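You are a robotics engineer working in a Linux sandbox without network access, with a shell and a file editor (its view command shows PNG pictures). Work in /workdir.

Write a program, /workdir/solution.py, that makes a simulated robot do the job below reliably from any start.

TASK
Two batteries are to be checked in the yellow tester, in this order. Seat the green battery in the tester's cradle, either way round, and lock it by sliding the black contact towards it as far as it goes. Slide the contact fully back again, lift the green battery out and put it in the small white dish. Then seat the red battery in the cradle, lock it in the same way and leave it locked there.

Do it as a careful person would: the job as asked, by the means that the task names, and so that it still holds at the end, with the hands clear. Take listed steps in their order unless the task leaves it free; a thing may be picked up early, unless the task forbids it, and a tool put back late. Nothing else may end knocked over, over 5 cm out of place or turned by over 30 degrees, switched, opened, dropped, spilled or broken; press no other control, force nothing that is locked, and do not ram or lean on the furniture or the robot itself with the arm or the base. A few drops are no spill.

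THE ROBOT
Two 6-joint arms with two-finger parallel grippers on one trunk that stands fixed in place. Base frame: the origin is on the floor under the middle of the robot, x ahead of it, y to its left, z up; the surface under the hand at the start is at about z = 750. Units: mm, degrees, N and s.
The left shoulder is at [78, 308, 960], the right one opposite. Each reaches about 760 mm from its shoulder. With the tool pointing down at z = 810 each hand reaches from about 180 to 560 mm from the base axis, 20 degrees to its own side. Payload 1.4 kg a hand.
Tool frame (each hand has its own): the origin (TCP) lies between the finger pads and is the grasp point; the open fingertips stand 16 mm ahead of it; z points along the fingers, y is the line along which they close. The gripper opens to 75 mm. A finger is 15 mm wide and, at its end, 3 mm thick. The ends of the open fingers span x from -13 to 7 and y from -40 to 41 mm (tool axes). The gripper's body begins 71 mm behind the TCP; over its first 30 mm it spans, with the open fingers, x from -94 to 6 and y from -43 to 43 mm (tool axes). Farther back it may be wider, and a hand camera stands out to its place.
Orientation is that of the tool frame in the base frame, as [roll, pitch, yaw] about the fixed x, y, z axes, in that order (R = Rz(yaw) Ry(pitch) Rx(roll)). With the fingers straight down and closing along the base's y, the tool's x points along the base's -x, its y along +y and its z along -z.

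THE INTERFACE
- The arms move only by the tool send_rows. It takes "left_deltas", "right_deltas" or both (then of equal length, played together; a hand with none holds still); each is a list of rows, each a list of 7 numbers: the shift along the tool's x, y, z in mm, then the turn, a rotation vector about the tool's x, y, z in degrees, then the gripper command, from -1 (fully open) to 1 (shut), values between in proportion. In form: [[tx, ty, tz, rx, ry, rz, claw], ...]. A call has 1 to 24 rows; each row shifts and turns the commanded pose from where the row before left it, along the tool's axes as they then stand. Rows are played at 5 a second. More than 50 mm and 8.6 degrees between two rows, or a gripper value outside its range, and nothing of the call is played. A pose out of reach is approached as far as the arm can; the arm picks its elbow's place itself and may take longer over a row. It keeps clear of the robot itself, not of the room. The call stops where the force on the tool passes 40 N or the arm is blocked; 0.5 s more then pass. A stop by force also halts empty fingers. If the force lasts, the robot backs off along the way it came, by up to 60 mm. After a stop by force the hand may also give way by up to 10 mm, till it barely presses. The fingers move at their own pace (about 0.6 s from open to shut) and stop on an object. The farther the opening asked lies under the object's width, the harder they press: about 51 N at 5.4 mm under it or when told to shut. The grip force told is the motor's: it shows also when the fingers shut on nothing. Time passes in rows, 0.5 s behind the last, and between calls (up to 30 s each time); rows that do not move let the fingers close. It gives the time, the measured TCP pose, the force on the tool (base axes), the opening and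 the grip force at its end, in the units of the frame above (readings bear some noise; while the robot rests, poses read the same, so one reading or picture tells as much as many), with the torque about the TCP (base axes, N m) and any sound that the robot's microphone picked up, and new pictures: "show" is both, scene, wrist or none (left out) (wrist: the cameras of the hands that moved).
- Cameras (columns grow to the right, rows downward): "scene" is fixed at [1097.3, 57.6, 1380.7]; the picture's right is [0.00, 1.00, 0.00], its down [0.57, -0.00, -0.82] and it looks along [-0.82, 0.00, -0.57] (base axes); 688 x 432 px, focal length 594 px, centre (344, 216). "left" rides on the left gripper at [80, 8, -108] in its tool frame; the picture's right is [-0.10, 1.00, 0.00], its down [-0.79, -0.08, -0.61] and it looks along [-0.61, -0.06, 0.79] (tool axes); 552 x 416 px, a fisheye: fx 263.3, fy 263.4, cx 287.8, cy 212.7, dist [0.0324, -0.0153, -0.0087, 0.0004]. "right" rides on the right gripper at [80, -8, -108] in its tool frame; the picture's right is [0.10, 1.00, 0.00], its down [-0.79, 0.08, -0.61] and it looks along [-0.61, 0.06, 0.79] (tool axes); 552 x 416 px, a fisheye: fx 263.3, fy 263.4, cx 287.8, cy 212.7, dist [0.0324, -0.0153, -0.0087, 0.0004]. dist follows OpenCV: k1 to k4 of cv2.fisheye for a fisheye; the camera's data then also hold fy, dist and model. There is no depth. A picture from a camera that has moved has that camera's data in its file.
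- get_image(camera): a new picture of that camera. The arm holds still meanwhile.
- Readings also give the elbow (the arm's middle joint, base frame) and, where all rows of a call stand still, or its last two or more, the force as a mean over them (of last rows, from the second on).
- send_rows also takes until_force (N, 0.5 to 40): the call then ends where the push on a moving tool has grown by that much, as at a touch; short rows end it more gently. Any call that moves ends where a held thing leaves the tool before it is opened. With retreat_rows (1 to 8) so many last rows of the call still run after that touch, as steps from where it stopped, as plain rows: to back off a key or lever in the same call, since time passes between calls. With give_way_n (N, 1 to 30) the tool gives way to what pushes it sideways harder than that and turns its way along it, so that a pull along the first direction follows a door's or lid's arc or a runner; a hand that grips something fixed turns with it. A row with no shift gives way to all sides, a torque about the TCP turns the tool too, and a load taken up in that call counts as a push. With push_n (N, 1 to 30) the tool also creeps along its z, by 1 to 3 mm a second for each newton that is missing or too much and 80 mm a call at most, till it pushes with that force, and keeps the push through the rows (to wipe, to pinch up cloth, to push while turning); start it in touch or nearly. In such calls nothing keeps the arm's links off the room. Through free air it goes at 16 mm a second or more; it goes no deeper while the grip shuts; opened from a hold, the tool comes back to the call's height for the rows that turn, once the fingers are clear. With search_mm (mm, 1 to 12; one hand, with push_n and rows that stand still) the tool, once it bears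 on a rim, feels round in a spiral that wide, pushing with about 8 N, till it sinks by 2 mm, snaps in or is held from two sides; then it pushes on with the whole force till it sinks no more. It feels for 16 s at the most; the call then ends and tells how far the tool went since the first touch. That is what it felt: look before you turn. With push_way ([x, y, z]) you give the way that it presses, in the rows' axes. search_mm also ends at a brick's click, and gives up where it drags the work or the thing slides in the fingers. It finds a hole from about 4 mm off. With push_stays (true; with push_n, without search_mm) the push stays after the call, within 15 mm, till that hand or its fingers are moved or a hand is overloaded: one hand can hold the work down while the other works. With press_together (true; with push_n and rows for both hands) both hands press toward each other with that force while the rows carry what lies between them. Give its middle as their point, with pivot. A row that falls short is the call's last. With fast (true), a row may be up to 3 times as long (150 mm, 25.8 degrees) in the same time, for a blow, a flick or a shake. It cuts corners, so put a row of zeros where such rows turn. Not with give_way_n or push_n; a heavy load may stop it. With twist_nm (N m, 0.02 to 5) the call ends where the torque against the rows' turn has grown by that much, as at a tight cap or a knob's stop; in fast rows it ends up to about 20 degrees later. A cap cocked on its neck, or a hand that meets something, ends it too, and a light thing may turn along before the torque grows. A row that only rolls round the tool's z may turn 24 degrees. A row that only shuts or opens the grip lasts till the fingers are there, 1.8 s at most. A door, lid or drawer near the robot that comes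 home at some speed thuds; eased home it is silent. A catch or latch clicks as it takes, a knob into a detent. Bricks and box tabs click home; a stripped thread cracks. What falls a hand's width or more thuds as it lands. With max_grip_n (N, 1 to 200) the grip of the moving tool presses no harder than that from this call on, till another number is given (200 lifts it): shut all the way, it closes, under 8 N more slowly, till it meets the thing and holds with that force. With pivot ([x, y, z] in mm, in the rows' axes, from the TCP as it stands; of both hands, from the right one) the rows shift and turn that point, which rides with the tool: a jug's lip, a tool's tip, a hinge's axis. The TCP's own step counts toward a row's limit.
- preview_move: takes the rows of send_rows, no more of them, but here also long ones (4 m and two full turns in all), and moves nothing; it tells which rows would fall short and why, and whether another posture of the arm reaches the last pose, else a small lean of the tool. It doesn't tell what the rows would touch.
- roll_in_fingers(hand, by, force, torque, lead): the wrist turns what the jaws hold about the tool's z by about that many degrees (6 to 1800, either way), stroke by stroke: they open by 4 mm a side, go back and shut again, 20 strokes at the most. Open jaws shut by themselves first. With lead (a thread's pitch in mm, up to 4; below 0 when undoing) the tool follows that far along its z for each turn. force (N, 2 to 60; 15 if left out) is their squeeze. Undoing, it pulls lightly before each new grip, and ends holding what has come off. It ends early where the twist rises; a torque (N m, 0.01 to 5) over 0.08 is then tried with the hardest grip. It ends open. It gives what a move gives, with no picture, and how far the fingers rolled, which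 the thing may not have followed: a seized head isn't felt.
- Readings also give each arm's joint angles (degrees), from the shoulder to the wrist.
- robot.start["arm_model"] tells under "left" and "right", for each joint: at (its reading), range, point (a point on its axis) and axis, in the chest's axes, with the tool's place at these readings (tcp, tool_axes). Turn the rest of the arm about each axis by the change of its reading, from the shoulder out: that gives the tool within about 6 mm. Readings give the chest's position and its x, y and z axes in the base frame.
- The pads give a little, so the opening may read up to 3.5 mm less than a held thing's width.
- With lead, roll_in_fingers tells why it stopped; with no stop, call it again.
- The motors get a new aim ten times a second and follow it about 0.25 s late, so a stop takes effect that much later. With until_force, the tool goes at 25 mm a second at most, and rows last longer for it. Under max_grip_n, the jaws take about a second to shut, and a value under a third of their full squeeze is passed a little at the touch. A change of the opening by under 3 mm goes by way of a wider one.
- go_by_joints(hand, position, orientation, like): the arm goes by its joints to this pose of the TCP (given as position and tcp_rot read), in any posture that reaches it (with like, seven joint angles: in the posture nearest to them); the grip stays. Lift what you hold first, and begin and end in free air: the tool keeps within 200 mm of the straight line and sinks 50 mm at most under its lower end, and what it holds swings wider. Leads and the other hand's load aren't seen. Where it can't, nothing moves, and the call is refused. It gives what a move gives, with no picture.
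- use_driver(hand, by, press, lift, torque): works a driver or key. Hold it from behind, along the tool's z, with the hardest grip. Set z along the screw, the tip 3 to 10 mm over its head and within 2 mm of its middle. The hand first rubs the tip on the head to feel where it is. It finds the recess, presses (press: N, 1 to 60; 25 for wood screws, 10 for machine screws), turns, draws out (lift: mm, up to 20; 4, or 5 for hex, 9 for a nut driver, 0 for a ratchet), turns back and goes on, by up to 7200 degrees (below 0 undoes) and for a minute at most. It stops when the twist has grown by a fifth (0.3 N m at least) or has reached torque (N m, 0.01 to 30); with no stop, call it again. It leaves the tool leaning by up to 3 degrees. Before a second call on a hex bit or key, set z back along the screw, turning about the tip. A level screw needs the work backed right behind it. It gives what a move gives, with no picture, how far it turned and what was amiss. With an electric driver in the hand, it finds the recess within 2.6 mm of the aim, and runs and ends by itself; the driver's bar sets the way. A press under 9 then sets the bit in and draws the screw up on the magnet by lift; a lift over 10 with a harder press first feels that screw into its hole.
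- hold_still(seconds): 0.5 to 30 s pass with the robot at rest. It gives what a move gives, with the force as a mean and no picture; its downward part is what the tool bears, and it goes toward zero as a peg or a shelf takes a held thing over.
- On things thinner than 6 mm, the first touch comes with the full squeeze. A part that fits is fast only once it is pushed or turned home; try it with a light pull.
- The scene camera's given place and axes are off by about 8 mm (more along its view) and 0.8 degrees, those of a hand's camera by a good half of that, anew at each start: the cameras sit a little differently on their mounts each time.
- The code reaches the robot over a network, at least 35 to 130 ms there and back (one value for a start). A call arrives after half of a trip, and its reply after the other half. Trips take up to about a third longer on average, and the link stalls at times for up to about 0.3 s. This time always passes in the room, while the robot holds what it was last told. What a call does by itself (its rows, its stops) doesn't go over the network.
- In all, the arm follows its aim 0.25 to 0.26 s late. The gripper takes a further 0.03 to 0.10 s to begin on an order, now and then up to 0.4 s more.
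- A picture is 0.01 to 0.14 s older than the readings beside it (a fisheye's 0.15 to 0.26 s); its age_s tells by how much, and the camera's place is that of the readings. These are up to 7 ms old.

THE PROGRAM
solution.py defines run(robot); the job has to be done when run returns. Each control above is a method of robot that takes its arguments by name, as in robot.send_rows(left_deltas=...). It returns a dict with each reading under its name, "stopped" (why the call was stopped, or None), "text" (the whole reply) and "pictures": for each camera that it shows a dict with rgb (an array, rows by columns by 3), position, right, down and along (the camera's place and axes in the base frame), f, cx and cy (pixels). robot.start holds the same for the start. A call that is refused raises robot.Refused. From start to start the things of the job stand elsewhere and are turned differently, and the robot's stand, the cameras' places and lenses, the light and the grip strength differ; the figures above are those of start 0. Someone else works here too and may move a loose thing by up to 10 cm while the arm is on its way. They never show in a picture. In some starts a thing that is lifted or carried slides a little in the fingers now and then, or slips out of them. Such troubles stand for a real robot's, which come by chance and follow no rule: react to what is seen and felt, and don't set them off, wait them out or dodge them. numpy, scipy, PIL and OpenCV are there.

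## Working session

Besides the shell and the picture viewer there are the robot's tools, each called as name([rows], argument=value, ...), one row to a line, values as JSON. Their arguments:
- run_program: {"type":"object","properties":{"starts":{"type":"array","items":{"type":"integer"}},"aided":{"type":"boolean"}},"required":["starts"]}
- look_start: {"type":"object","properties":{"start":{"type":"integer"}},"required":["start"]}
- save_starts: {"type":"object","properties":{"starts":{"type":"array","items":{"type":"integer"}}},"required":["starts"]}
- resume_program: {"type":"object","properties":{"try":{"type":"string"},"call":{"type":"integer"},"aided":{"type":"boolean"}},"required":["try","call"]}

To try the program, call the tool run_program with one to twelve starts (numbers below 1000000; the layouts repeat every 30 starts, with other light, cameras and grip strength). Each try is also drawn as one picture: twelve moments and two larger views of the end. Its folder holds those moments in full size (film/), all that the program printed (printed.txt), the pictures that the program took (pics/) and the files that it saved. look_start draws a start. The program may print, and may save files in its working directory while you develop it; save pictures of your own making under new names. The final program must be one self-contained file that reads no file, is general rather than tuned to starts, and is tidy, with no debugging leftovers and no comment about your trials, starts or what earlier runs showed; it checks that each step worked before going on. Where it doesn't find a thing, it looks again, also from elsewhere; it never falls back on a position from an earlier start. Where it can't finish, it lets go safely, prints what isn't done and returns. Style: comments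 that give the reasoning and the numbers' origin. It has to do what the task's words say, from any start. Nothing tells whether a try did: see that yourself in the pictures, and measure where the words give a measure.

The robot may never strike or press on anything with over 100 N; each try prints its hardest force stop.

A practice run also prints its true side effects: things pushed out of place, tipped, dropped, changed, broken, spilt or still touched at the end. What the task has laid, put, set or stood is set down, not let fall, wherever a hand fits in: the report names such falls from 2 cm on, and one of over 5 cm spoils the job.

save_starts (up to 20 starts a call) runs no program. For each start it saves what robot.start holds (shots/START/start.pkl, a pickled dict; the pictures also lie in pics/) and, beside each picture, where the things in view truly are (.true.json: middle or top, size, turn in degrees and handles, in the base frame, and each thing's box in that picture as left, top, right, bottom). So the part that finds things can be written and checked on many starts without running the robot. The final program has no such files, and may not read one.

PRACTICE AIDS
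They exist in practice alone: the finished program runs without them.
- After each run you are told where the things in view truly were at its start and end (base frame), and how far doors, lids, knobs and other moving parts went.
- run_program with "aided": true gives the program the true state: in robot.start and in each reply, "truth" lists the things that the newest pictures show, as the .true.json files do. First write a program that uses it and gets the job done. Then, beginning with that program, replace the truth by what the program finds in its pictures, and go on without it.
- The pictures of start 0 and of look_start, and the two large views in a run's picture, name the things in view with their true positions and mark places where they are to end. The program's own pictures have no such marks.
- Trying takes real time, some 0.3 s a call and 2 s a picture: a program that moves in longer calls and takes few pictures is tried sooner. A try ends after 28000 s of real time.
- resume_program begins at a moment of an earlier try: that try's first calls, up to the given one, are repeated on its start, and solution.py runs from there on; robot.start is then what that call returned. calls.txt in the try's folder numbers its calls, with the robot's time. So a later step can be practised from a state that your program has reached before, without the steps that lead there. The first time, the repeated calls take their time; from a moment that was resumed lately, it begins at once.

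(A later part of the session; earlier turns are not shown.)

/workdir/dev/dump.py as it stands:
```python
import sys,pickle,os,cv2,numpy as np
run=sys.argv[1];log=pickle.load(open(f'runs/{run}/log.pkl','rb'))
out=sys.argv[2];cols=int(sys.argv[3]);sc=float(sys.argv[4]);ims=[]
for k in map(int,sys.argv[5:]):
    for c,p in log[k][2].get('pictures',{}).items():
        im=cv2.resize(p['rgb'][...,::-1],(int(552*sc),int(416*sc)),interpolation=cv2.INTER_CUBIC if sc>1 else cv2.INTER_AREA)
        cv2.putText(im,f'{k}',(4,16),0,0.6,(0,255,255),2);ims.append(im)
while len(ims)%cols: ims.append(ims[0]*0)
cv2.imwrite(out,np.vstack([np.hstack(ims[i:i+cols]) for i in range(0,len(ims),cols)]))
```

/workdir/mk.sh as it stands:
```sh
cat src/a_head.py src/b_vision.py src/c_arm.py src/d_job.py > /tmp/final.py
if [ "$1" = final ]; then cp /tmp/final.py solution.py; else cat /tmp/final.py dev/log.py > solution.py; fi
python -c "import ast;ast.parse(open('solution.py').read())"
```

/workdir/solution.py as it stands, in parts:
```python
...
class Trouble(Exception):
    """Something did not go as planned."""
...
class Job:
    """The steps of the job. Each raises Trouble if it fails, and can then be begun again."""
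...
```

run_program(starts=[251,257,287,240,210,256])

```text
start 251: the program ran to its end; ended at 194 s after 147 calls; force stops 0; side effects: none; picture: runs/020_start251/film.png
truly, at the start (base frame, mm): aa battery middle [463.0, 121.0, 757.0], turned 113.0 degrees; tester cradle top [471.0, -47.0, 764.0], turned -90.0 degrees; contact slider middle [471.0, -86.0, 775.0], slid to 0.0 (shut 0.0, open 16.0); white weighing dish middle [531.0, -268.0, 757.0], turned -128.0 degrees; aa battery middle [430.0, -263.0, 757.0], turned -34.0 degrees; cell tester middle [485.0, -50.0, 765.0], turned -90.0 degrees; green-spot cap middle [661.0, -89.0, 821.0], turned -40.0 degrees; green-topped cylinder middle [661.0, -89.0, 789.0], turned -40.0 degrees; blue-spot cap middle [661.0, -17.0, 821.0], turned -90.0 degrees; pass bin middle [695.0, -205.0, 775.0], turned -90.0 degrees; blue-topped cylinder middle [661.0, -17.0, 789.0], turned -90.0 degrees; reject bin middle [695.0, -335.0, 775.0], turned -90.0 degrees; front belt selector middle [646.0, 278.0, 802.0], turned to 0.0 degrees (shut -45.0, open 45.0); orange-spot cap middle [729.0, -89.0, 821.0], turned 60.0 degrees; grey test piece tray middle [695.0, -53.0, 759.0], turned -90.0 degrees; orange-topped cylinder middle [729.0, -89.0, 789.0], turned 60.0 degrees
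truly, at the end (base frame, mm): aa battery middle [533.0, -269.0, 761.0], turned 52.0 degrees; tester cradle top [469.0, -48.0, 764.0], turned -92.0 degrees; contact slider middle [468.0, -71.0, 775.0], slid to 16.0 (shut 0.0, open 16.0); white weighing dish middle [531.0, -268.0, 757.0], turned -128.0 degrees; aa battery middle [471.0, -40.0, 771.0], turned 88.0 degrees; front belt selector middle [646.0, 278.0, 802.0], turned to 0.0 degrees (shut -45.0, open 45.0); speed table note middle [669.0, 379.0, 751.0], its own corners [[617.0, 429.0, 750.0], [617.0, 329.0, 750.0], [722.0, 329.0, 750.0], [722.0, 429.0, 750.0]], 100% lying open; rear belt selector middle [646.0, 212.0, 802.0], turned to 0.0 degrees (shut -45.0, open 45.0); reject bin middle [695.0, -335.0, 775.0], turned -90.0 degrees; cell tester middle [483.0, -52.0, 765.0], turned -92.0 degrees; power switch middle [709.0, 290.0, 796.0], turned to 11.0 degrees (shut -11.0, open 11.0)
truly, parts that move: contact slider slides from 0 (shut) to 16 (open) mm: 0 at the start, 0 to 16 on the way, 16 at the end; front belt selector turns from -45 (shut) to 45 (open) degrees: 0 at the start, 0 to 0 on the way, 0 at the end; mode dial turns from 0 (shut) to 60 (open) degrees: 0 at the start, 0 to 0 on the way, 0 at the end; speed dial turns from 0 (shut) to 180 (open) degrees: 90 at the start, 90 to 90 on the way, 90 at the end; emergency stop button slides from 0 (shut) to 6 (open) mm: 0 at the start, 0 to 0 on the way, 0 at the end; rear belt selector turns from -45 (shut) to 45 (open) degrees: 0 at the start, 0 to 0 on the way, 0 at the end; reset button slides from 0 (shut) to 3 (open) mm: -0 at the start, -0 to -0 on the way, -0 at the end; jog button slides from 0 (shut) to 3 (open) mm: -0 at the start,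 -0 to -0 on the way, -0 at the end
[147] Done.

start 257: the program ran to its end; ended at 222 s after 153 calls; force stops 0; side effects: none; picture: runs/020_start257/film.png
truly, at the start (base frame, mm): aa battery middle [520.0, 4.0, 757.0], turned -41.0 degrees; tester cradle top [421.0, -47.0, 764.0], turned -90.0 degrees; contact slider middle [421.0, -86.0, 775.0], slid to 0.0 (shut 0.0, open 16.0); white weighing dish middle [511.0, -339.0, 757.0], turned 1.0 degrees; aa battery middle [353.0, -134.0, 757.0], turned 50.0 degrees; cell tester middle [435.0, -50.0, 765.0], turned -90.0 degrees; front belt selector middle [596.0, 278.0, 802.0], turned to 0.0 degrees (shut -45.0, open 45.0); speed table note middle [619.0, 379.0, 751.0], its own corners [[567.0, 429.0, 750.0], [566.0, 329.0, 750.0], [671.0, 329.0, 750.0], [672.0, 429.0, 750.0]], 100% lying open; green-spot cap middle [611.0, -89.0, 821.0], turned -40.0 degrees; rear belt selector middle [596.0, 212.0, 802.0], turned to 0.0 degrees (shut -45.0, open 45.0); green-topped cylinder middle [611.0, -89.0, 789.0], turned -40.0 degrees; pass bin middle [645.0, -205.0, 775.0], turned -90.0 degrees; power switch middle [659.0, 290.0, 796.0], turned to 11.0 degrees (shut -11.0, open 11.0); reject bin middle [645.0, -335.0, 775.0], turned -90.0 degrees; blue-spot cap middle [611.0, -17.0, 821.0], turned -90.0 degrees; speed dial middle [596.0, 146.0, 802.0], turned to 90.0 degrees (shut 0.0, open 180.0)
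truly, at the end (base frame, mm): aa battery middle [512.0, -340.0, 761.0], turned -91.0 degrees; tester cradle top [422.0, -47.0, 764.0], turned -91.0 degrees; contact slider middle [421.0, -70.0, 775.0], slid to 16.0 (shut 0.0, open 16.0); white weighing dish middle [511.0, -339.0, 757.0], turned 1.0 degrees; aa battery middle [420.0, -39.0, 771.0], turned 89.0 degrees; front belt selector middle [596.0, 278.0, 802.0], turned to 0.0 degrees (shut -45.0, open 45.0); speed table note middle [619.0, 379.0, 751.0], its own corners [[567.0, 429.0, 750.0], [566.0, 329.0, 750.0], [671.0, 329.0, 750.0], [672.0, 429.0, 750.0]], 100% lying open; rear belt selector middle [596.0, 212.0, 802.0], turned to 0.0 degrees (shut -45.0, open 45.0); reject bin middle [645.0, -335.0, 775.0], turned -90.0 degrees; power switch middle [659.0, 290.0, 796.0], turned to 11.0 degrees (shut -11.0, open 11.0); front drive wheel middle [691.0, 484.0, 801.0], turned to 0.0 degrees (shut 0.0, open 360.0); sensor lead middle [684.0, 472.0, 759.0]; speed dial middle [596.0, 146.0, 802.0], turned to 90.0 degrees (shut 0.0, open 180.0); cell tester middle [436.0, -50.0, 765.0], turned -91.0 degrees; pass bin middle [645.0, -205.0, 775.0], turned -90.0 degrees; pin note middle [712.0, 389.0, 750.0], its own corners [[688.0, 431.0, 750.0], [705.0, 342.0, 750.0], [736.0, 348.0, 750.0], [718.0, 437.0, 750.0]], 100% lying open
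truly, parts that move: contact slider slides from 0 (shut) to 16 (open) mm: 0 at the start, 0 to 16.1 on the way, 16 at the end; front belt selector turns from -45 (shut) to 45 (open) degrees: 0 at the start, 0 to 0 on the way, 0 at the end; rear belt selector turns from -45 (shut) to 45 (open) degrees: 0 at the start, 0 to 0 on the way, 0 at the end; power switch turns from -11 (shut) to 11 (open) degrees: 11 at the start, 11 to 11 on the way, 11 at the end; speed dial turns from 0 (shut) to 180 (open) degrees: 90 at the start, 90 to 90 on the way, 90 at the end; front drive wheel turns from 0 (shut) to 360 (open) degrees: 0 at the start, 0 to 0 on the way, 0 at the end; mode dial turns from 0 (shut) to 60 (open) degrees: 0 at the start, 0 to 0 on the way, 0 at the end; emergency stop button slides from 0 (shut) to 6 (open) mm: 0 at the start, 0 to 0 on the way, 0 at the end
[153] Done.

start 287: the program ran to its end; ended at 211 s after 148 calls; force stops 0; side effects: none; picture: runs/020_start287/film.png
truly, at the start (base frame, mm): aa battery middle [520.0, 4.0, 757.0], turned -41.0 degrees; tester cradle top [421.0, -47.0, 764.0], turned -90.0 degrees; contact slider middle [421.0, -86.0, 775.0], slid to 0.0 (shut 0.0, open 16.0); white weighing dish middle [511.0, -339.0, 757.0], turned 1.0 degrees; aa battery middle [353.0, -134.0, 757.0], turned 50.0 degrees; cell tester middle [435.0, -50.0, 765.0], turned -90.0 degrees; front belt selector middle [596.0, 278.0, 802.0], turned to 0.0 degrees (shut -45.0, open 45.0); speed table note middle [619.0, 379.0, 751.0], its own corners [[567.0, 429.0, 750.0], [567.0, 329.0, 750.0], [672.0, 329.0, 750.0], [672.0, 429.0, 750.0]], 100% lying open; green-spot cap middle [611.0, -89.0, 821.0],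 turned -40.0 degrees; rear belt selector middle [596.0, 212.0, 802.0], turned to 0.0 degrees (shut -45.0, open 45.0); green-topped cylinder middle [611.0, -89.0, 789.0], turned -40.0 degrees; pass bin middle [645.0, -205.0, 775.0], turned -90.0 degrees; reject bin middle [645.0, -335.0, 775.0], turned -90.0 degrees; power switch middle [659.0, 290.0, 796.0], turned to 11.0 degrees (shut -11.0, open 11.0); blue-spot cap middle [611.0, -17.0, 821.0], turned -90.0 degrees; speed dial middle [596.0, 146.0, 802.0], turned to 90.0 degrees (shut 0.0, open 180.0)
truly, at the end (base frame, mm): aa battery middle [514.0, -340.0, 761.0], turned -92.0 degrees; tester cradle top [421.0, -47.0, 764.0], turned -90.0 degrees; contact slider middle [421.0, -70.0, 775.0], slid to 16.0 (shut 0.0, open 16.0); white weighing dish middle [511.0, -339.0, 757.0], turned 1.0 degrees; aa battery middle [422.0, -39.0, 771.0], turned 90.0 degrees; front belt selector middle [596.0, 278.0, 802.0], turned to 0.0 degrees (shut -45.0, open 45.0); speed table note middle [619.0, 379.0, 751.0], its own corners [[567.0, 429.0, 750.0], [567.0, 329.0, 750.0], [672.0, 329.0, 750.0], [672.0, 429.0, 750.0]], 100% lying open; rear belt selector middle [596.0, 212.0, 802.0], turned to 0.0 degrees (shut -45.0, open 45.0); reject bin middle [645.0, -335.0, 775.0], turned -90.0 degrees; power switch middle [659.0, 290.0, 796.0], turned to 11.0 degrees (shut -11.0, open 11.0); front drive wheel middle [691.0, 484.0, 801.0], turned to 0.0 degrees (shut 0.0, open 360.0); sensor lead middle [684.0, 472.0, 759.0]; speed dial middle [596.0, 146.0, 802.0], turned to 90.0 degrees (shut 0.0, open 180.0); cell tester middle [435.0, -50.0, 765.0], turned -90.0 degrees; pass bin middle [645.0, -205.0, 775.0], turned -90.0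 degrees; pin note middle [712.0, 389.0, 750.0], its own corners [[688.0, 430.0, 750.0], [705.0, 342.0, 750.0], [736.0, 348.0, 750.0], [718.0, 436.0, 750.0]], 100% lying open
truly, parts that move: contact slider slides from 0 (shut) to 16 (open) mm: 0 at the start, 0 to 16.1 on the way, 16 at the end; front belt selector turns from -45 (shut) to 45 (open) degrees: 0 at the start, 0 to 0 on the way, 0 at the end; rear belt selector turns from -45 (shut) to 45 (open) degrees: 0 at the start, 0 to 0 on the way, 0 at the end; power switch turns from -11 (shut) to 11 (open) degrees: 11 at the start, 11 to 11 on the way, 11 at the end; speed dial turns from 0 (shut) to 180 (open) degrees: 90 at the start, 90 to 90 on the way, 90 at the end; front drive wheel turns from 0 (shut) to 360 (open) degrees: 0 at the start, 0 to 0 on the way, 0 at the end; mode dial turns from 0 (shut) to 60 (open) degrees: 0 at the start, 0 to 0 on the way, 0 at the end; emergency stop button slides from 0 (shut) to 6 (open) mm: 0 at the start, 0 to 0 on the way, 0 at the end
[148] Done.

start 240: the program ran to its end; ended at 212 s after 156 calls; force stops 0; side effects: none; picture: runs/020_start240/film.png
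truly, at the start (base frame, mm): aa battery middle [479.0, 154.0, 757.0], turned 3.0 degrees; tester cradle top [421.0, -47.0, 764.0], turned -90.0 degrees; contact slider middle [421.0, -86.0, 775.0], slid to 0.0 (shut 0.0, open 16.0); white weighing dish middle [518.0, -225.0, 757.0], turned -176.0 degrees; aa battery middle [408.0, -248.0, 757.0], turned -12.0 degrees; cell tester middle [435.0, -50.0, 765.0], turned -90.0 degrees; front belt selector middle [596.0, 278.0, 802.0], turned to 0.0 degrees (shut -45.0, open 45.0); green-spot cap middle [611.0, -89.0, 821.0], turned -40.0 degrees; speed table note middle [619.0, 379.0, 751.0], its own corners [[567.0, 429.0, 750.0], [567.0, 329.0, 750.0], [672.0, 329.0, 750.0], [672.0, 429.0, 750.0]], 100% lying open; blue-spot cap middle [611.0, -17.0, 821.0], turned -90.0 degrees; green-topped cylinder middle [611.0, -89.0, 789.0], turned -40.0 degrees; rear belt selector middle [596.0, 212.0, 802.0], turned to 0.0 degrees (shut -45.0, open 45.0); blue-topped cylinder middle [611.0, -17.0, 789.0], turned -90.0 degrees; power switch middle [659.0, 290.0, 796.0], turned to 11.0 degrees (shut -11.0, open 11.0); pass bin middle [645.0, -205.0, 775.0], turned -90.0 degrees; front drive wheel middle [691.0, 484.0, 801.0], turned to 0.0 degrees (shut 0.0, open 360.0)
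truly, at the end (base frame, mm): aa battery middle [514.0, -222.0, 761.0], turned -131.0 degrees; tester cradle top [421.0, -47.0, 764.0], turned -90.0 degrees; contact slider middle [421.0, -70.0, 775.0], slid to 16.0 (shut 0.0, open 16.0); white weighing dish middle [518.0, -225.0, 757.0], turned -176.0 degrees; aa battery middle [423.0, -39.0, 771.0], turned 90.0 degrees; front belt selector middle [596.0, 278.0, 802.0], turned to 0.0 degrees (shut -45.0, open 45.0); speed table note middle [619.0, 379.0, 751.0], its own corners [[567.0, 429.0, 750.0], [567.0, 329.0, 750.0], [672.0, 329.0, 750.0], [672.0, 429.0, 750.0]], 100% lying open; rear belt selector middle [596.0, 212.0, 802.0], turned to 0.0 degrees (shut -45.0, open 45.0); reject bin middle [645.0, -335.0, 775.0], turned -90.0 degrees; power switch middle [659.0, 290.0, 796.0], turned to 11.0 degrees (shut -11.0, open 11.0); front drive wheel middle [691.0, 484.0, 801.0], turned to 0.0 degrees (shut 0.0, open 360.0); speed dial middle [596.0, 146.0, 802.0], turned to 90.0 degrees (shut 0.0, open 180.0); cell tester middle [435.0, -50.0, 765.0], turned -90.0 degrees; pass bin middle [645.0, -205.0, 775.0], turned -90.0 degrees
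truly, parts that move: contact slider slides from 0 (shut) to 16 (open) mm: 0 at the start, 0 to 16.1 on the way, 16 at the end; front belt selector turns from -45 (shut) to 45 (open) degrees: 0 at the start, 0 to 0 on the way, 0 at the end; rear belt selector turns from -45 (shut) to 45 (open) degrees: 0 at the start, 0 to 0 on the way, 0 at the end; power switch turns from -11 (shut) to 11 (open) degrees: 11 at the start, 11 to 11 on the way, 11 at the end; front drive wheel turns from 0 (shut) to 360 (open) degrees: 0 at the start, 0 to 0 on the way, 0 at the end; speed dial turns from 0 (shut) to 180 (open) degrees: 90 at the start, 90 to 90 on the way, 90 at the end; mode dial turns from 0 (shut) to 60 (open) degrees: 0 at the start, 0 to 0 on the way, 0 at the end; emergency stop button slides from 0 (shut) to 6 (open) mm: 0 at the start, 0 to 0 on the way, 0 at the end
[156] Done.

start 210: the program ran to its end; ended at 209 s after 153 calls; force stops 0; side effects: none; picture: runs/020_start210/film.png
truly, at the start (base frame, mm): aa battery middle [479.0, 154.0, 757.0], turned 3.0 degrees; tester cradle top [421.0, -47.0, 764.0], turned -90.0 degrees; contact slider middle [421.0, -86.0, 775.0], slid to 0.0 (shut 0.0, open 16.0); white weighing dish middle [518.0, -225.0, 757.0], turned -176.0 degrees; aa battery middle [408.0, -248.0, 757.0], turned -12.0 degrees; cell tester middle [435.0, -50.0, 765.0], turned -90.0 degrees; front belt selector middle [596.0, 278.0, 802.0], turned to 0.0 degrees (shut -45.0, open 45.0); green-spot cap middle [611.0, -89.0, 821.0], turned -40.0 degrees; speed table note middle [619.0, 379.0, 751.0], its own corners [[567.0, 429.0, 750.0], [567.0, 329.0, 750.0], [672.0, 329.0, 750.0], [672.0, 429.0,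 750.0]], 100% lying open; green-topped cylinder middle [611.0, -89.0, 789.0], turned -40.0 degrees; blue-spot cap middle [611.0, -17.0, 821.0], turned -90.0 degrees; rear belt selector middle [596.0, 212.0, 802.0], turned to 0.0 degrees (shut -45.0, open 45.0); blue-topped cylinder middle [611.0, -17.0, 789.0], turned -90.0 degrees; power switch middle [659.0, 290.0, 796.0], turned to 11.0 degrees (shut -11.0, open 11.0); pass bin middle [645.0, -205.0, 775.0], turned -90.0 degrees; front drive wheel middle [691.0, 484.0, 801.0], turned to 0.0 degrees (shut 0.0, open 360.0)
truly, at the end (base frame, mm): aa battery middle [517.0, -226.0, 761.0], turned -130.0 degrees; tester cradle top [421.0, -48.0, 764.0], turned -90.0 degrees; contact slider middle [420.0, -70.0, 775.0], slid to 16.0 (shut 0.0, open 16.0); white weighing dish middle [518.0, -225.0, 757.0], turned -176.0 degrees; aa battery middle [419.0, -40.0, 771.0], turned 90.0 degrees; front belt selector middle [596.0, 278.0, 802.0], turned to 0.0 degrees (shut -45.0, open 45.0); speed table note middle [619.0, 379.0, 751.0], its own corners [[567.0, 429.0, 750.0], [567.0, 329.0, 750.0], [672.0, 329.0, 750.0], [672.0, 429.0, 750.0]], 100% lying open; rear belt selector middle [596.0, 212.0, 802.0], turned to 0.0 degrees (shut -45.0, open 45.0); reject bin middle [645.0, -335.0, 775.0], turned -90.0 degrees; power switch middle [659.0, 290.0, 796.0], turned to 11.0 degrees (shut -11.0, open 11.0); front drive wheel middle [691.0, 484.0, 801.0], turned to 0.0 degrees (shut 0.0, open 360.0); speed dial middle [596.0, 146.0, 802.0], turned to 90.0 degrees (shut 0.0, open 180.0); cell tester middle [435.0, -51.0, 765.0], turned -90.0 degrees; pass bin middle [645.0, -205.0, 775.0], turned -90.0 degrees
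truly, parts that move: contact slider slides from 0 (shut) to 16 (open) mm: 0 at the start, 0 to 16.1 on the way, 16 at the end; front belt selector turns from -45 (shut) to 45 (open) degrees: 0 at the start, 0 to 0 on the way, 0 at the end; rear belt selector turns from -45 (shut) to 45 (open) degrees: 0 at the start, 0 to 0 on the way, 0 at the end; power switch turns from -11 (shut) to 11 (open) degrees: 11 at the start, 11 to 11 on the way, 11 at the end; front drive wheel turns from 0 (shut) to 360 (open) degrees: 0 at the start, 0 to 0 on the way, 0 at the end; speed dial turns from 0 (shut) to 180 (open) degrees: 90 at the start, 90 to 90 on the way, 90 at the end; mode dial turns from 0 (shut) to 60 (open) degrees: 0 at the start, 0 to 0 on the way, 0 at the end; emergency stop button slides from 0 (shut) to 6 (open) mm: 0 at the start, 0 to 0 on the way, 0 at the end
[153] Done.

start 256: the program ran to its end; ended at 233 s after 167 calls; force stops 0; side effects: none; picture: runs/020_start256/film.png
truly, at the start (base frame, mm): aa battery middle [448.0, 171.0, 757.0], turned 59.0 degrees; tester cradle top [471.0, 3.0, 764.0], turned -90.0 degrees; contact slider middle [471.0, -36.0, 775.0], slid to 0.0 (shut 0.0, open 16.0); white weighing dish middle [546.0, -286.0, 757.0], turned 60.0 degrees; aa battery middle [389.0, -105.0, 757.0], turned -104.0 degrees; cell tester middle [485.0, 0.0, 765.0], turned -90.0 degrees; front belt selector middle [646.0, 328.0, 802.0], turned to 0.0 degrees (shut -45.0, open 45.0); green-spot cap middle [661.0, -39.0, 821.0], turned -40.0 degrees; green-topped cylinder middle [661.0, -39.0, 789.0], turned -40.0 degrees; rear belt selector middle [646.0, 262.0, 802.0], turned to 0.0 degrees (shut -45.0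, open 45.0); blue-spot cap middle [661.0, 33.0, 821.0], turned -90.0 degrees; speed table note middle [669.0, 429.0, 751.0], its own corners [[617.0, 479.0, 750.0], [617.0, 379.0, 750.0], [722.0, 379.0, 750.0], [722.0, 479.0, 750.0]], 100% lying open
truly, at the end (base frame, mm): aa battery middle [541.0, -286.0, 761.0], turned -119.0 degrees; tester cradle top [471.0, 3.0, 764.0], turned -90.0 degrees; contact slider middle [471.0, -20.0, 775.0], slid to 16.0 (shut 0.0, open 16.0); white weighing dish middle [546.0, -286.0, 757.0], turned 60.0 degrees; aa battery middle [470.0, 11.0, 771.0], turned -90.0 degrees; front belt selector middle [646.0, 328.0, 802.0], turned to 0.0 degrees (shut -45.0, open 45.0); rear belt selector middle [646.0, 262.0, 802.0], turned to 0.0 degrees (shut -45.0, open 45.0); speed table note middle [669.0, 429.0, 751.0], its own corners [[617.0, 479.0, 750.0], [617.0, 379.0, 750.0], [722.0, 379.0, 750.0], [722.0, 479.0, 750.0]], 100% lying open; speed dial middle [646.0, 196.0, 802.0], turned to 90.0 degrees (shut 0.0, open 180.0); power switch middle [709.0, 340.0, 796.0], turned to 11.0 degrees (shut -11.0, open 11.0); reject bin middle [695.0, -285.0, 775.0], turned -90.0 degrees
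truly, parts that move: contact slider slides from 0 (shut) to 16 (open) mm: 0 at the start, 0 to 16.1 on the way, 16 at the end; front belt selector turns from -45 (shut) to 45 (open) degrees: 0 at the start, 0 to 0 on the way, 0 at the end; rear belt selector turns from -45 (shut) to 45 (open) degrees: 0 at the start, 0 to 0 on the way, 0 at the end; mode dial turns from 0 (shut) to 60 (open) degrees: 0 at the start, 0 to 0 on the way, 0 at the end; speed dial turns from 0 (shut) to 180 (open) degrees: 90 at the start, 90 to 90 on the way, 90 at the end; emergency stop button slides from 0 (shut) to 6 (open) mm: 0 at the start, 0 to 0 on the way, 0 at the end; power switch turns from -11 (shut) to 11 (open) degrees: 11 at the start, 11 to 11 on the way, 11 at the end; reset button slides from 0 (shut) to 3 (open) mm: -0 at the start, -0 to -0 on the way, -0 at the end
[95] put the green battery in the dish: the right arm's move ended early: stopped in row 14 (right hand): the held thing left the tool; the commanded pose is now the measured one
[167] Done.
```

```bash
cd /workdir; cat /tmp/tall.txt; awk '$1>=84 && $1<=118' runs/020_start256/trace.txt | cut -c1-200
```

```text
('scene', 'tester') ok 138 of 140 median 11.2 max 32.9
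   none 2 [210, 265]
   wrong []
('scene', 'green') ok 140 of 140 median 11.8 max 37.7
   none 0 []
   wrong []
('scene', 'red') ok 140 of 140 median 13.2 max 53.3
   none 0 []
   wrong []
tester in no view [210, 265]
green in no view []
red in no view []
 84     r to [469.9   1.2 805.6] err [ 0.3 -0.1  0.3] rot [ 0.3 -0.2 -0.2] w 30.0 t 129.8 
 84   posture yaw -89 pitch 10 roll 0 q [ 37.  61.  46.  65.  82. -53.]
 85 fit_tester [466.1   6.2 763.8] yaw -2.5 dip 0.1 sup 0.93 seen 0.82
 85   tip in T [ 4.2 -5.  42.1] err -1.78 [-0.4  0.4  0. ]
 85 battery_patches [array([466.2,  18. , 764.5])]
 85 fit_battery [466.6  15.5 769. ] yaw 87.6 dip 0.9 sup 0.87 seen 1.0
 85 cap_first (array([466.7,  13.7, 771.2]), 88)
 85 == grip_battery ['green', 21, 768.5]
 85 == shut_on ['green', 21, 768.5]
 86     r to [466.7  13.7 790.5] err [2.  1.1 0.6] rot [-0.1 -0.4  0.1] w 21.1 t 131.8 
 87     r to [466.7  13.7 790.5] err [-0.3 -1.3 -0.5] rot [-0.2  0.3 -0.3] w 21.1 t 133.2 
 88 fit_tester [466.9   5.2 764.9] yaw -2.8 dip 0.0 sup 0.91 seen 0.89
 88   tip in T [-0.8  7.1 25.1] err -2.7 [-0.3  0.3  0. ]
 88 fit_battery [467.5  13.1 770.7] yaw 87.3 dip 1.2 sup 0.91 seen 1.0
 89     r to [467.5  12.7 760.5] err [ 0.1 -0.4  8.1] rot [ 0.1  0.  -0.1] w 21.1 t 136.3 
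 91 fit_tester [467.1   5.2 763.1] yaw -2.7 dip 0.0 sup 0.94 seen 0.8
 91   tip in T [-0.3  7.3  7.3] err -1.82 [-0.2  0.3  0. ]
 91 fit_battery [467.6  13.2 770.6] yaw 87.5 dip 1.3 sup 0.78 seen 1.0
 93     r to [467.6  13.  806.4] err [-1.6 -1.3 -0.1] rot [-0.1  0.2  0. ] w 12.9 t 140.8 
 94 slide_of 0.5
 94   held [0.1 0.  1. ] [-0.98, 0.0, 0.2]
 95     r to [ 537.2 -288.8  806.5] err [-20.7  83.3   0.9] rot [-0.   0.2  8.2] w 0.0 t 144.2 
 95 >>>> put the green battery in the dish: the right arm's move ended early: stopped in row 14 (right hand): the held thing left the tool; the commanded pose is now the measured one
 95 == recover []
 96 == put_in_dish ['green']
 96 == pick_up ['green', 'dish']
 97     r to [ 516.3 -205.   870. ] err [-3.3  0.4 -1.6] rot [-0.2  0.4 -0.2] w 0.0 t 147.0 
 98 battery_patches [array([ 498.5, -175.4,  764.5])]
 99     r to [ 498.5 -175.4  805.6] err [-2.2  1.7 -1. ] rot [-0.  -0.   0.1] w 30.0 t 149.0 
 99   posture yaw -99 pitch 10 roll 0 q [ 17.  46.  75.  54.  81. -63.]
100 battery_patches [array([ 497.5, -175.7,  764.5])]
100 fit_battery [ 498.8 -165.7  750.8] yaw 81.3 dip 1.3 sup 0.87 seen 1.0
100 cap_first (array([ 498.8, -165.7,  750.8]), 81)
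100 == grip_battery ['green', 30, 750.0]
100 == shut_on ['green', 30, 750.0]
101     r to [ 498.8 -165.7  772. ] err [-1.4  1.6 -2. ] rot [-0.   0.2 -0.3] w 30.0 t 151.4 
102     r to [ 498.8 -165.7  772. ] err [-1.3  0.7  1.8] rot [0.  0.4 0. ] w 30.0 t 152.8 
103 fit_battery [ 499.1 -165.4  752. ] yaw 81.3 dip 1.0 sup 0.84 seen 0.98
104     r to [ 499.1 -165.4  742. ] err [-2.2 -0.2  6.4] rot [-0.1  0.2  0. ] w 30.0 t 156.0 
106 fit_battery [ 499.  -164.8  752.7] yaw 80.5 dip 0.8 sup 0.87 seen 1.0
108     r to [ 496.7 -164.7  802.7] err [ 0.1 -0.  -2.5] rot [-0.2  0.3 -0. ] w 12.9 t 160.9 
109 slide_of -0.5
109   held [-0.2  0.  -2.5] [-0.98, -0.0, 0.19]
110     r to [ 537.2 -288.8  802.8] err [-2.2  1.8 -1.2] rot [-0.3  0.4 -0.1] w 12.9 t 163.3 
110   posture yaw -122 pitch 10 roll 0 q [  3.  52.  65.  57.  82. -55.]
111 fit_dish [ 544.3 -287.6  749.3] yaw 57.8 dip 0.2 sup 0.86 seen 0.89
111 slide_of 0.0
111   held [-0.2  0.  -2.5] [-0.98, -0.0, 0.19]
112     r to [ 544.4 -287.4  776.1] err [-0.5  1.   0.2] rot [ 0.   0.1 -0. ] w 12.9 t 165.3 
113 fit_dish [ 544.3 -287.3  748.7] yaw 57.9 dip 0.3 sup 0.89 seen 0.84
113 slide_of 0.0
113   held [-0.2  0.  -2.5] [-0.98, -0.0, 0.19]
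114     r to [ 544.4 -287.1  749. ] err [0.1 0.4 4.1] rot [0.1 0.1 0.1] w 12.9 t 168.0 
115     r to [ 544.4 -287.1  743. ] err [0.4 0.5 9.6] rot [0.  0.1 0.1] w 12.9 t 169.2 
117 fit_dish [ 544.5 -286.9  748.9] yaw 57.9 dip 0.2 sup 0.96 seen 0.8
117 slide_of 0.0
117   held [-0.2  0.  -2.5] [-0.98, -0.0, 0.19]
117 == release [24]
```

```bash
cd /workdir; cat > dev/inject2.py <<'E'

# practice only: fail three times before each setting-down, to exercise set_aside
CNT={}
_lower=Job.lower
def lower(s,name,*a):
    k=(name,s.colour);CNT[k]=CNT.get(k,0)+1
    if CNT[k]<=3: raise Trouble('forced failure')
    return _lower(s,name,*a)
Job.lower=lower
E
sh mk.sh; cat dev/inject2.py >> solution.py
```

```text
(no output)
```

run_program(starts=[213,218,245], aided=true)

```text
start 213: the program ran to its end; ended at 333 s after 257 calls; force stops 0; side effects: none; picture: runs/021_start213/film.png
truly, at the start (base frame, mm): aa battery middle [512.0, 101.0, 757.0], turned 38.0 degrees; tester cradle top [421.0, 3.0, 764.0], turned -90.0 degrees; contact slider middle [421.0, -36.0, 775.0], slid to 0.0 (shut 0.0, open 16.0); white weighing dish middle [510.0, -121.0, 757.0], turned 9.0 degrees; aa battery middle [371.0, -267.0, 757.0], turned -111.0 degrees; cell tester middle [435.0, 0.0, 765.0], turned -90.0 degrees; green-spot cap middle [611.0, -39.0, 821.0], turned -40.0 degrees; green-topped cylinder middle [611.0, -39.0, 789.0], turned -40.0 degrees; pass bin middle [645.0, -155.0, 775.0], turned -90.0 degrees; reject bin middle [645.0, -285.0, 775.0], turned -90.0 degrees; front belt selector middle [596.0, 328.0, 802.0], turned to 0.0 degrees (shut -45.0, open 45.0); blue-spot cap middle [611.0, 33.0, 821.0], turned -90.0 degrees; rear belt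 selector middle [596.0, 262.0, 802.0], turned to 0.0 degrees (shut -45.0, open 45.0); orange-spot cap middle [679.0, -39.0, 821.0], turned 60.0 degrees; speed table note middle [619.0, 429.0, 751.0], its own corners [[567.0, 479.0, 750.0], [567.0, 379.0, 750.0], [672.0, 379.0, 750.0], [672.0, 479.0, 750.0]], 100% lying open; blue-topped cylinder middle [611.0, 33.0, 789.0], turned -90.0 degrees
truly, at the end (base frame, mm): aa battery middle [509.0, -118.0, 761.0], turned -126.0 degrees; tester cradle top [418.0, 1.0, 764.0], turned -92.0 degrees; contact slider middle [418.0, -21.0, 775.0], slid to 16.0 (shut 0.0, open 16.0); white weighing dish middle [510.0, -121.0, 757.0], turned 9.0 degrees; aa battery middle [418.0, 9.0, 771.0], turned -92.0 degrees; front belt selector middle [596.0, 328.0, 802.0], turned to 0.0 degrees (shut -45.0, open 45.0); rear belt selector middle [596.0, 262.0, 802.0], turned to 0.0 degrees (shut -45.0, open 45.0); speed table note middle [619.0, 429.0, 751.0], its own corners [[567.0, 479.0, 750.0], [567.0, 379.0, 750.0], [672.0, 379.0, 750.0], [672.0, 479.0, 750.0]], 100% lying open; power switch middle [659.0, 340.0, 796.0], turned to 11.0 degrees (shut -11.0, open 11.0); speed dial middle [596.0, 196.0, 802.0], turned to 90.0 degrees (shut 0.0, open 180.0); reject bin middle [645.0, -285.0, 775.0], turned -90.0 degrees; front drive wheel middle [691.0, 534.0, 801.0], turned to 0.0 degrees (shut 0.0, open 360.0); mode dial middle [596.0, 131.0, 802.0], turned to 0.0 degrees (shut 0.0, open 60.0); jog button middle [659.0, 215.0, 794.0], slid to -0.0 (shut 0.0, open 3.0); reset button middle [659.0, 180.0, 794.0], slid to -0.0 (shut 0.0, open 3.0)
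truly, parts that move: contact slider slides from 0 (shut) to 16 (open) mm: 0 at the start, 0 to 16.1 on the way, 16 at the end; front belt selector turns from -45 (shut) to 45 (open) degrees: 0 at the start, 0 to 0 on the way, 0 at the end; rear belt selector turns from -45 (shut) to 45 (open) degrees: 0 at the start, 0 to 0 on the way, 0 at the end; power switch turns from -11 (shut) to 11 (open) degrees: 11 at the start, 11 to 11 on the way, 11 at the end; speed dial turns from 0 (shut) to 180 (open) degrees: 90 at the start, 90 to 90 on the way, 90 at the end; mode dial turns from 0 (shut) to 60 (open) degrees: 0 at the start, 0 to 0 on the way, 0 at the end; emergency stop button slides from 0 (shut) to 6 (open) mm: 0 at the start, 0 to 0 on the way, 0 at the end; reset button slides from 0 (shut) to 3 (open) mm: -0 at the start, -0 to -0 on the way, -0 at the end
[19] seat and lock the green battery: forced failure
[22] seat and lock the green battery: forced failure
[25] seat and lock the green battery: forced failure
[116] put the green battery in the dish: forced failure
[119] put the green battery in the dish: forced failure
[122] put the green battery in the dish: forced failure
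[164] seat and lock the red battery: forced failure
[167] seat and lock the red battery: forced failure
[170] seat and lock the red battery: forced failure
[217] seat and lock the red battery: cannot make out the contact
[231] seat and lock the red battery: cannot make out the contact
[257] Done.

start 218: the program ran to its end; ended at 349 s after 262 calls; force stops 0; side effects: none; picture: runs/021_start218/film.png
truly, at the start (base frame, mm): aa battery middle [465.0, 216.0, 757.0], turned -176.0 degrees; tester cradle top [421.0, 3.0, 764.0], turned -90.0 degrees; contact slider middle [421.0, -36.0, 775.0], slid to 0.0 (shut 0.0, open 16.0); white weighing dish middle [448.0, -115.0, 757.0], turned -98.0 degrees; aa battery middle [322.0, -154.0, 757.0], turned -35.0 degrees; cell tester middle [435.0, 0.0, 765.0], turned -90.0 degrees; speed dial middle [596.0, 196.0, 802.0], turned to 90.0 degrees (shut 0.0, open 180.0); mode dial middle [596.0, 131.0, 802.0], turned to 0.0 degrees (shut 0.0, open 60.0); rear belt selector middle [596.0, 262.0, 802.0], turned to 0.0 degrees (shut -45.0, open 45.0); blue-spot cap middle [611.0, 33.0, 821.0], turned -90.0 degrees; front belt selector middle [596.0, 328.0, 802.0], turned to 0.0 degrees (shut -45.0, open 45.0); emergency stop button middle [658.0, 129.0, 819.0], slid to 0.0 (shut 0.0, open 6.0); blue-topped cylinder middle [611.0, 33.0, 789.0], turned -90.0 degrees; green-spot cap middle [611.0, -39.0, 821.0], turned -40.0 degrees; reset button middle [659.0, 180.0, 794.0], slid to -0.0 (shut 0.0, open 3.0); jog button middle [659.0, 215.0, 794.0], slid to -0.0 (shut 0.0, open 3.0)
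truly, at the end (base frame, mm): aa battery middle [447.0, -113.0, 761.0], turned 81.0 degrees; tester cradle top [418.0, 3.0, 764.0], turned -92.0 degrees; contact slider middle [417.0, -20.0, 775.0], slid to 16.0 (shut 0.0, open 16.0); white weighing dish middle [448.0, -115.0, 757.0], turned -98.0 degrees; aa battery middle [419.0, 11.0, 771.0], turned 88.0 degrees; front belt selector middle [596.0, 328.0, 802.0], turned to 0.0 degrees (shut -45.0, open 45.0); rear belt selector middle [596.0, 262.0, 802.0], turned to 0.0 degrees (shut -45.0, open 45.0); speed table note middle [619.0, 429.0, 751.0], its own corners [[567.0, 479.0, 750.0], [567.0, 379.0, 750.0], [672.0, 379.0, 750.0], [672.0, 479.0, 750.0]], 100% lying open; power switch middle [659.0, 340.0, 796.0], turned to 11.0 degrees (shut -11.0, open 11.0); speed dial middle [596.0, 196.0, 802.0], turned to 90.0 degrees (shut 0.0, open 180.0); reject bin middle [645.0, -285.0, 775.0], turned -90.0 degrees; front drive wheel middle [691.0, 534.0, 801.0], turned to 0.0 degrees (shut 0.0, open 360.0); mode dial middle [596.0, 131.0, 802.0], turned to 0.0 degrees (shut 0.0, open 60.0); jog button middle [659.0, 215.0, 794.0], slid to -0.0 (shut 0.0, open 3.0); reset button middle [659.0, 180.0, 794.0], slid to -0.0 (shut 0.0, open 3.0)
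truly, parts that move: contact slider slides from 0 (shut) to 16 (open) mm: 0 at the start, 0 to 16.1 on the way, 16 at the end; speed dial turns from 0 (shut) to 180 (open) degrees: 90 at the start, 90 to 90 on the way, 90 at the end; mode dial turns from 0 (shut) to 60 (open) degrees: 0 at the start, 0 to 0 on the way, 0 at the end; rear belt selector turns from -45 (shut) to 45 (open) degrees: 0 at the start, 0 to 0 on the way, 0 at the end; front belt selector turns from -45 (shut) to 45 (open) degrees: 0 at the start, 0 to 0 on the way, 0 at the end; emergency stop button slides from 0 (shut) to 6 (open) mm: 0 at the start, 0 to 0 on the way, 0 at the end; reset button slides from 0 (shut) to 3 (open) mm: -0 at the start, -0 to -0 on the way, -0 at the end; jog button slides from 0 (shut) to 3 (open) mm: -0 at the start, -0 to -0 on the way, -0 at the end
[18] seat and lock the green battery: forced failure
[21] seat and lock the green battery: forced failure
[25] seat and lock the green battery: forced failure
[120] put the green battery in the dish: forced failure
[123] put the green battery in the dish: forced failure
[126] put the green battery in the dish: forced failure
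[170] seat and lock the red battery: forced failure
[173] seat and lock the red battery: forced failure
[176] seat and lock the red battery: forced failure
[221] seat and lock the red battery: cannot make out the contact
[235] seat and lock the red battery: cannot make out the contact
[262] Done.

start 245: the program ran to its end; ended at 379 s after 265 calls; force stops 0; side effects: none; picture: runs/021_start245/film.png
truly, at the start (base frame, mm): aa battery middle [480.0, 168.0, 757.0], turned 109.0 degrees; tester cradle top [421.0, 3.0, 764.0], turned -90.0 degrees; contact slider middle [421.0, -36.0, 775.0], slid to 0.0 (shut 0.0, open 16.0); white weighing dish middle [445.0, -260.0, 757.0], turned 81.0 degrees; aa battery middle [359.0, -123.0, 757.0], turned 148.0 degrees; cell tester middle [435.0, 0.0, 765.0], turned -90.0 degrees; front belt selector middle [596.0, 328.0, 802.0], turned to 0.0 degrees (shut -45.0, open 45.0); green-spot cap middle [611.0, -39.0, 821.0], turned -40.0 degrees; rear belt selector middle [596.0, 262.0, 802.0], turned to 0.0 degrees (shut -45.0, open 45.0); speed table note middle [619.0, 429.0, 751.0], its own corners [[567.0, 479.0, 750.0], [567.0, 379.0, 750.0], [672.0, 379.0, 750.0], [672.0, 479.0, 750.0]], 100% lying open; green-topped cylinder middle [611.0, -39.0, 789.0], turned -40.0 degrees; blue-spot cap middle [611.0, 33.0, 821.0], turned -90.0 degrees; blue-topped cylinder middle [611.0, 33.0, 789.0], turned -90.0 degrees; power switch middle [659.0, 340.0, 796.0], turned to 11.0 degrees (shut -11.0, open 11.0); speed dial middle [596.0, 196.0, 802.0], turned to 90.0 degrees (shut 0.0, open 180.0); pass bin middle [645.0, -155.0, 775.0], turned -90.0 degrees
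truly, at the end (base frame, mm): aa battery middle [444.0, -255.0, 761.0], turned 81.0 degrees; tester cradle top [418.0, 1.0, 764.0], turned -90.0 degrees; contact slider middle [418.0, -22.0, 775.0], slid to 16.0 (shut 0.0, open 16.0); white weighing dish middle [445.0, -260.0, 757.0], turned 81.0 degrees; aa battery middle [418.0, 9.0, 771.0], turned -90.0 degrees; front belt selector middle [596.0, 328.0, 802.0], turned to 0.0 degrees (shut -45.0, open 45.0); rear belt selector middle [596.0, 262.0, 802.0], turned to 0.0 degrees (shut -45.0, open 45.0); speed table note middle [619.0, 429.0, 751.0], its own corners [[567.0, 479.0, 750.0], [567.0, 379.0, 750.0], [672.0, 379.0, 750.0], [672.0, 479.0, 750.0]], 100% lying open; speed dial middle [596.0, 196.0, 802.0], turned to 90.0 degrees (shut 0.0, open 180.0); power switch middle [659.0, 340.0, 796.0], turned to 11.0 degrees (shut -11.0, open 11.0); reject bin middle [645.0, -285.0, 775.0], turned -90.0 degrees; front drive wheel middle [691.0, 534.0, 801.0], turned to 0.0 degrees (shut 0.0, open 360.0); mode dial middle [596.0, 131.0, 802.0], turned to 0.0 degrees (shut 0.0, open 60.0); jog button middle [659.0, 215.0, 794.0], slid to -0.0 (shut 0.0, open 3.0); reset button middle [659.0, 180.0, 794.0], slid to -0.0 (shut 0.0, open 3.0)
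truly, parts that move: contact slider slides from 0 (shut) to 16 (open) mm: 0 at the start, 0 to 16 on the way, 16 at the end; front belt selector turns from -45 (shut) to 45 (open) degrees: 0 at the start, 0 to 0 on the way, 0 at the end; rear belt selector turns from -45 (shut) to 45 (open) degrees: 0 at the start, 0 to 0 on the way, 0 at the end; power switch turns from -11 (shut) to 11 (open) degrees: 11 at the start, 11 to 11 on the way, 11 at the end; speed dial turns from 0 (shut) to 180 (open) degrees: 90 at the start, 90 to 90 on the way, 90 at the end; mode dial turns from 0 (shut) to 60 (open) degrees: 0 at the start, 0 to 0 on the way, 0 at the end; emergency stop button slides from 0 (shut) to 6 (open) mm: 0 at the start, 0 to 0 on the way, 0 at the end; reset button slides from 0 (shut) to 3 (open) mm: -0 at the start, -0 to -0 on the way, -0 at the end
[17] seat and lock the green battery: forced failure
[20] seat and lock the green battery: forced failure
[23] seat and lock the green battery: forced failure
[122] put the green battery in the dish: forced failure
[125] put the green battery in the dish: forced failure
[128] put the green battery in the dish: forced failure
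[171] seat and lock the red battery: forced failure
[174] seat and lock the red battery: forced failure
[177] seat and lock the red battery: forced failure
[223] seat and lock the red battery: cannot make out the contact
[238] seat and lock the red battery: cannot make out the contact
[265] Done.
```

```bash
cd /workdir; awk '$1>=203 && $1<=232' runs/021_start213/trace.txt | cut -c1-170; python dev/dump.py 021_start213 /tmp/m.png 3 0.9 $(awk '$1>=203 && $1<=222 && /fit_tester/{print $1}' runs/021_start213/trace.txt | uniq | tail -6)
```

```text
204     l to [418.8  -9.3 797.6] err [ 0.7 -0.   0.2] rot [-0.1 -0.2 -0.1] w 20.1 t 269.5 
205 fit_tester [418.5  -6.2 764.8] yaw -1.9 dip 0.1 sup 0.94 seen 0.88
205   tip in T [ 1.1 -3.1 33. ] err -2.99 [ 1.6  0.5 -0. ]
205 battery_patches [array([416.8, -19.5, 764.5])]
205 fit_battery [418.   -6.  773.1] yaw 88.6 dip -0.0 sup 0.97 seen 0.74
205 cap_first (array([418. ,  -6. , 773.1]), 89)
205 == slide [16.0]
206     l to [417.7 -31.2 797.6] err [-0.   1.4  0.3] rot [-0.1 -0.1 -0.1] w 30.1 t 271.0 
206   posture yaw 88 pitch 10 roll 0 q [ 43.  53.  63.  55.  82. -48.]
207 fit_tester [418.1  -7.1 763.3] yaw -1.8 dip 0.1 sup 0.95 seen 0.95
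207   tip in T [  0.2 -22.7  34.7] err -2.26 [ 1.5  0.4 -0. ]
207 slider_travel 0.94
208     l to [417. -46. 796.] err [ 0.9 -0.7  2.5] rot [0.  0.1 0.2] w 30.1 t 272.6 
209 fit_tester [418.   -7.7 764. ] yaw -1.8 dip -0.0 sup 0.94 seen 0.98
209   tip in T [  1.1 -39.   34.5] err -2.25 [ 1.6  0.5 -0. ]
210     l to [416.7 -46.4 778. ] err [ 2.  -0.8  1.2] rot [-0.  -0.2 -0.1] w 30.1 t 274.4 
211     l to [416.7 -46.4 778. ] err [-0.5 -0.5 -0.8] rot [-0.1  0.1 -0. ] w 30.1 t 275.8 
212 fit_tester [417.9  -8.1 764.2] yaw -1.8 dip 0.0 sup 0.94 seen 0.94
212   tip in T [ -0.4 -38.9  12.9] err -2.5 [ 1.6  0.4 -0. ]
215     l to [416.5 -47.5 769.1] err [0.2 0.7 6.8] rot [ 0.1 -0.1  0. ] w 13.9 t 279.6 
216     l to [417.  -29.5 769.1] err [ 0.8 -0.3  7.3] rot [-0.3 -0.5 -0.3] w 13.9 t 281.5 
217 fit_tester [418.9  -6.1 763.8] yaw -2.2 dip -0.1 sup 0.94 seen 0.91
217   tip in T [ -0.2 -23.7  12.6] err -2.31 [ 1.7  0.5 -0. ]
217 slider_travel None
217 >>>> seat and lock the red battery: cannot make out the contact
217 == recover []
220     l to [416.7 -30.8 797.6] err [ 1.1  0.2 -0.3] rot [0.2 0.1 0.1] w 22.9 t 285.9 
220 == slide [16.0]
221     l to [417.9 -31.1 797.6] err [ 0.8 -1.6  2. ] rot [-0.4 -0.1 -0.2] w 29.9 t 286.9 
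221   posture yaw 88 pitch 10 roll 0 q [ 43.  54.  62.  56.  81. -48.]
222 fit_tester [418.6  -6.2 763.5] yaw -2.1 dip -0.0 sup 0.99 seen 0.96
222   tip in T [  1.1 -26.3  36.2] err -1.72 [ 1.6  0.6 -0. ]
222 slider_travel 16.49
223     l to [417.7 -29.5 796. ] err [ 0.9  0.4 -0.7] rot [ 0.1 -0.2  0.3] w 29.9 t 288.1 
224 fit_tester [419.   -5.5 764.3] yaw -2.1 dip 0.0 sup 1.0 seen 0.93
224   tip in T [  0.5 -23.5  31.1] err -1.94 [ 1.5  0.6 -0. ]
225     l to [418.2 -28.8 778. ] err [-0.1 -0.7  0.2] rot [ 0.   0.  -0.2] w 29.9 t 289.7 
226 fit_tester [418.4  -6.1 763.6] yaw -2.2 dip 0.0 sup 1.0 seen 0.9
226   tip in T [  0.5 -23.3  14.5] err -1.6 [ 1.5  0.5 -0. ]
229     l to [417.7 -29.5 767.9] err [-0.2  0.1  7.3] rot [0. 0. 0.] w 13.9 t 293.5 
230     l to [417.8 -27.  767.9] err [ 0.  -2.2  8.9] rot [-0.4 -0.4 -0.2] w 13.9 t 294.4 
231 fit_tester [419.   -6.  765.1] yaw -2.3 dip -0.1 sup 0.94 seen 0.91
231   tip in T [ -0.2 -23.3  11.7] err -2.78 [ 1.8  0.6 -0. ]
231 slider_travel None
231 >>>> seat and lock the red battery: cannot make out the contact
231 == recover []
```

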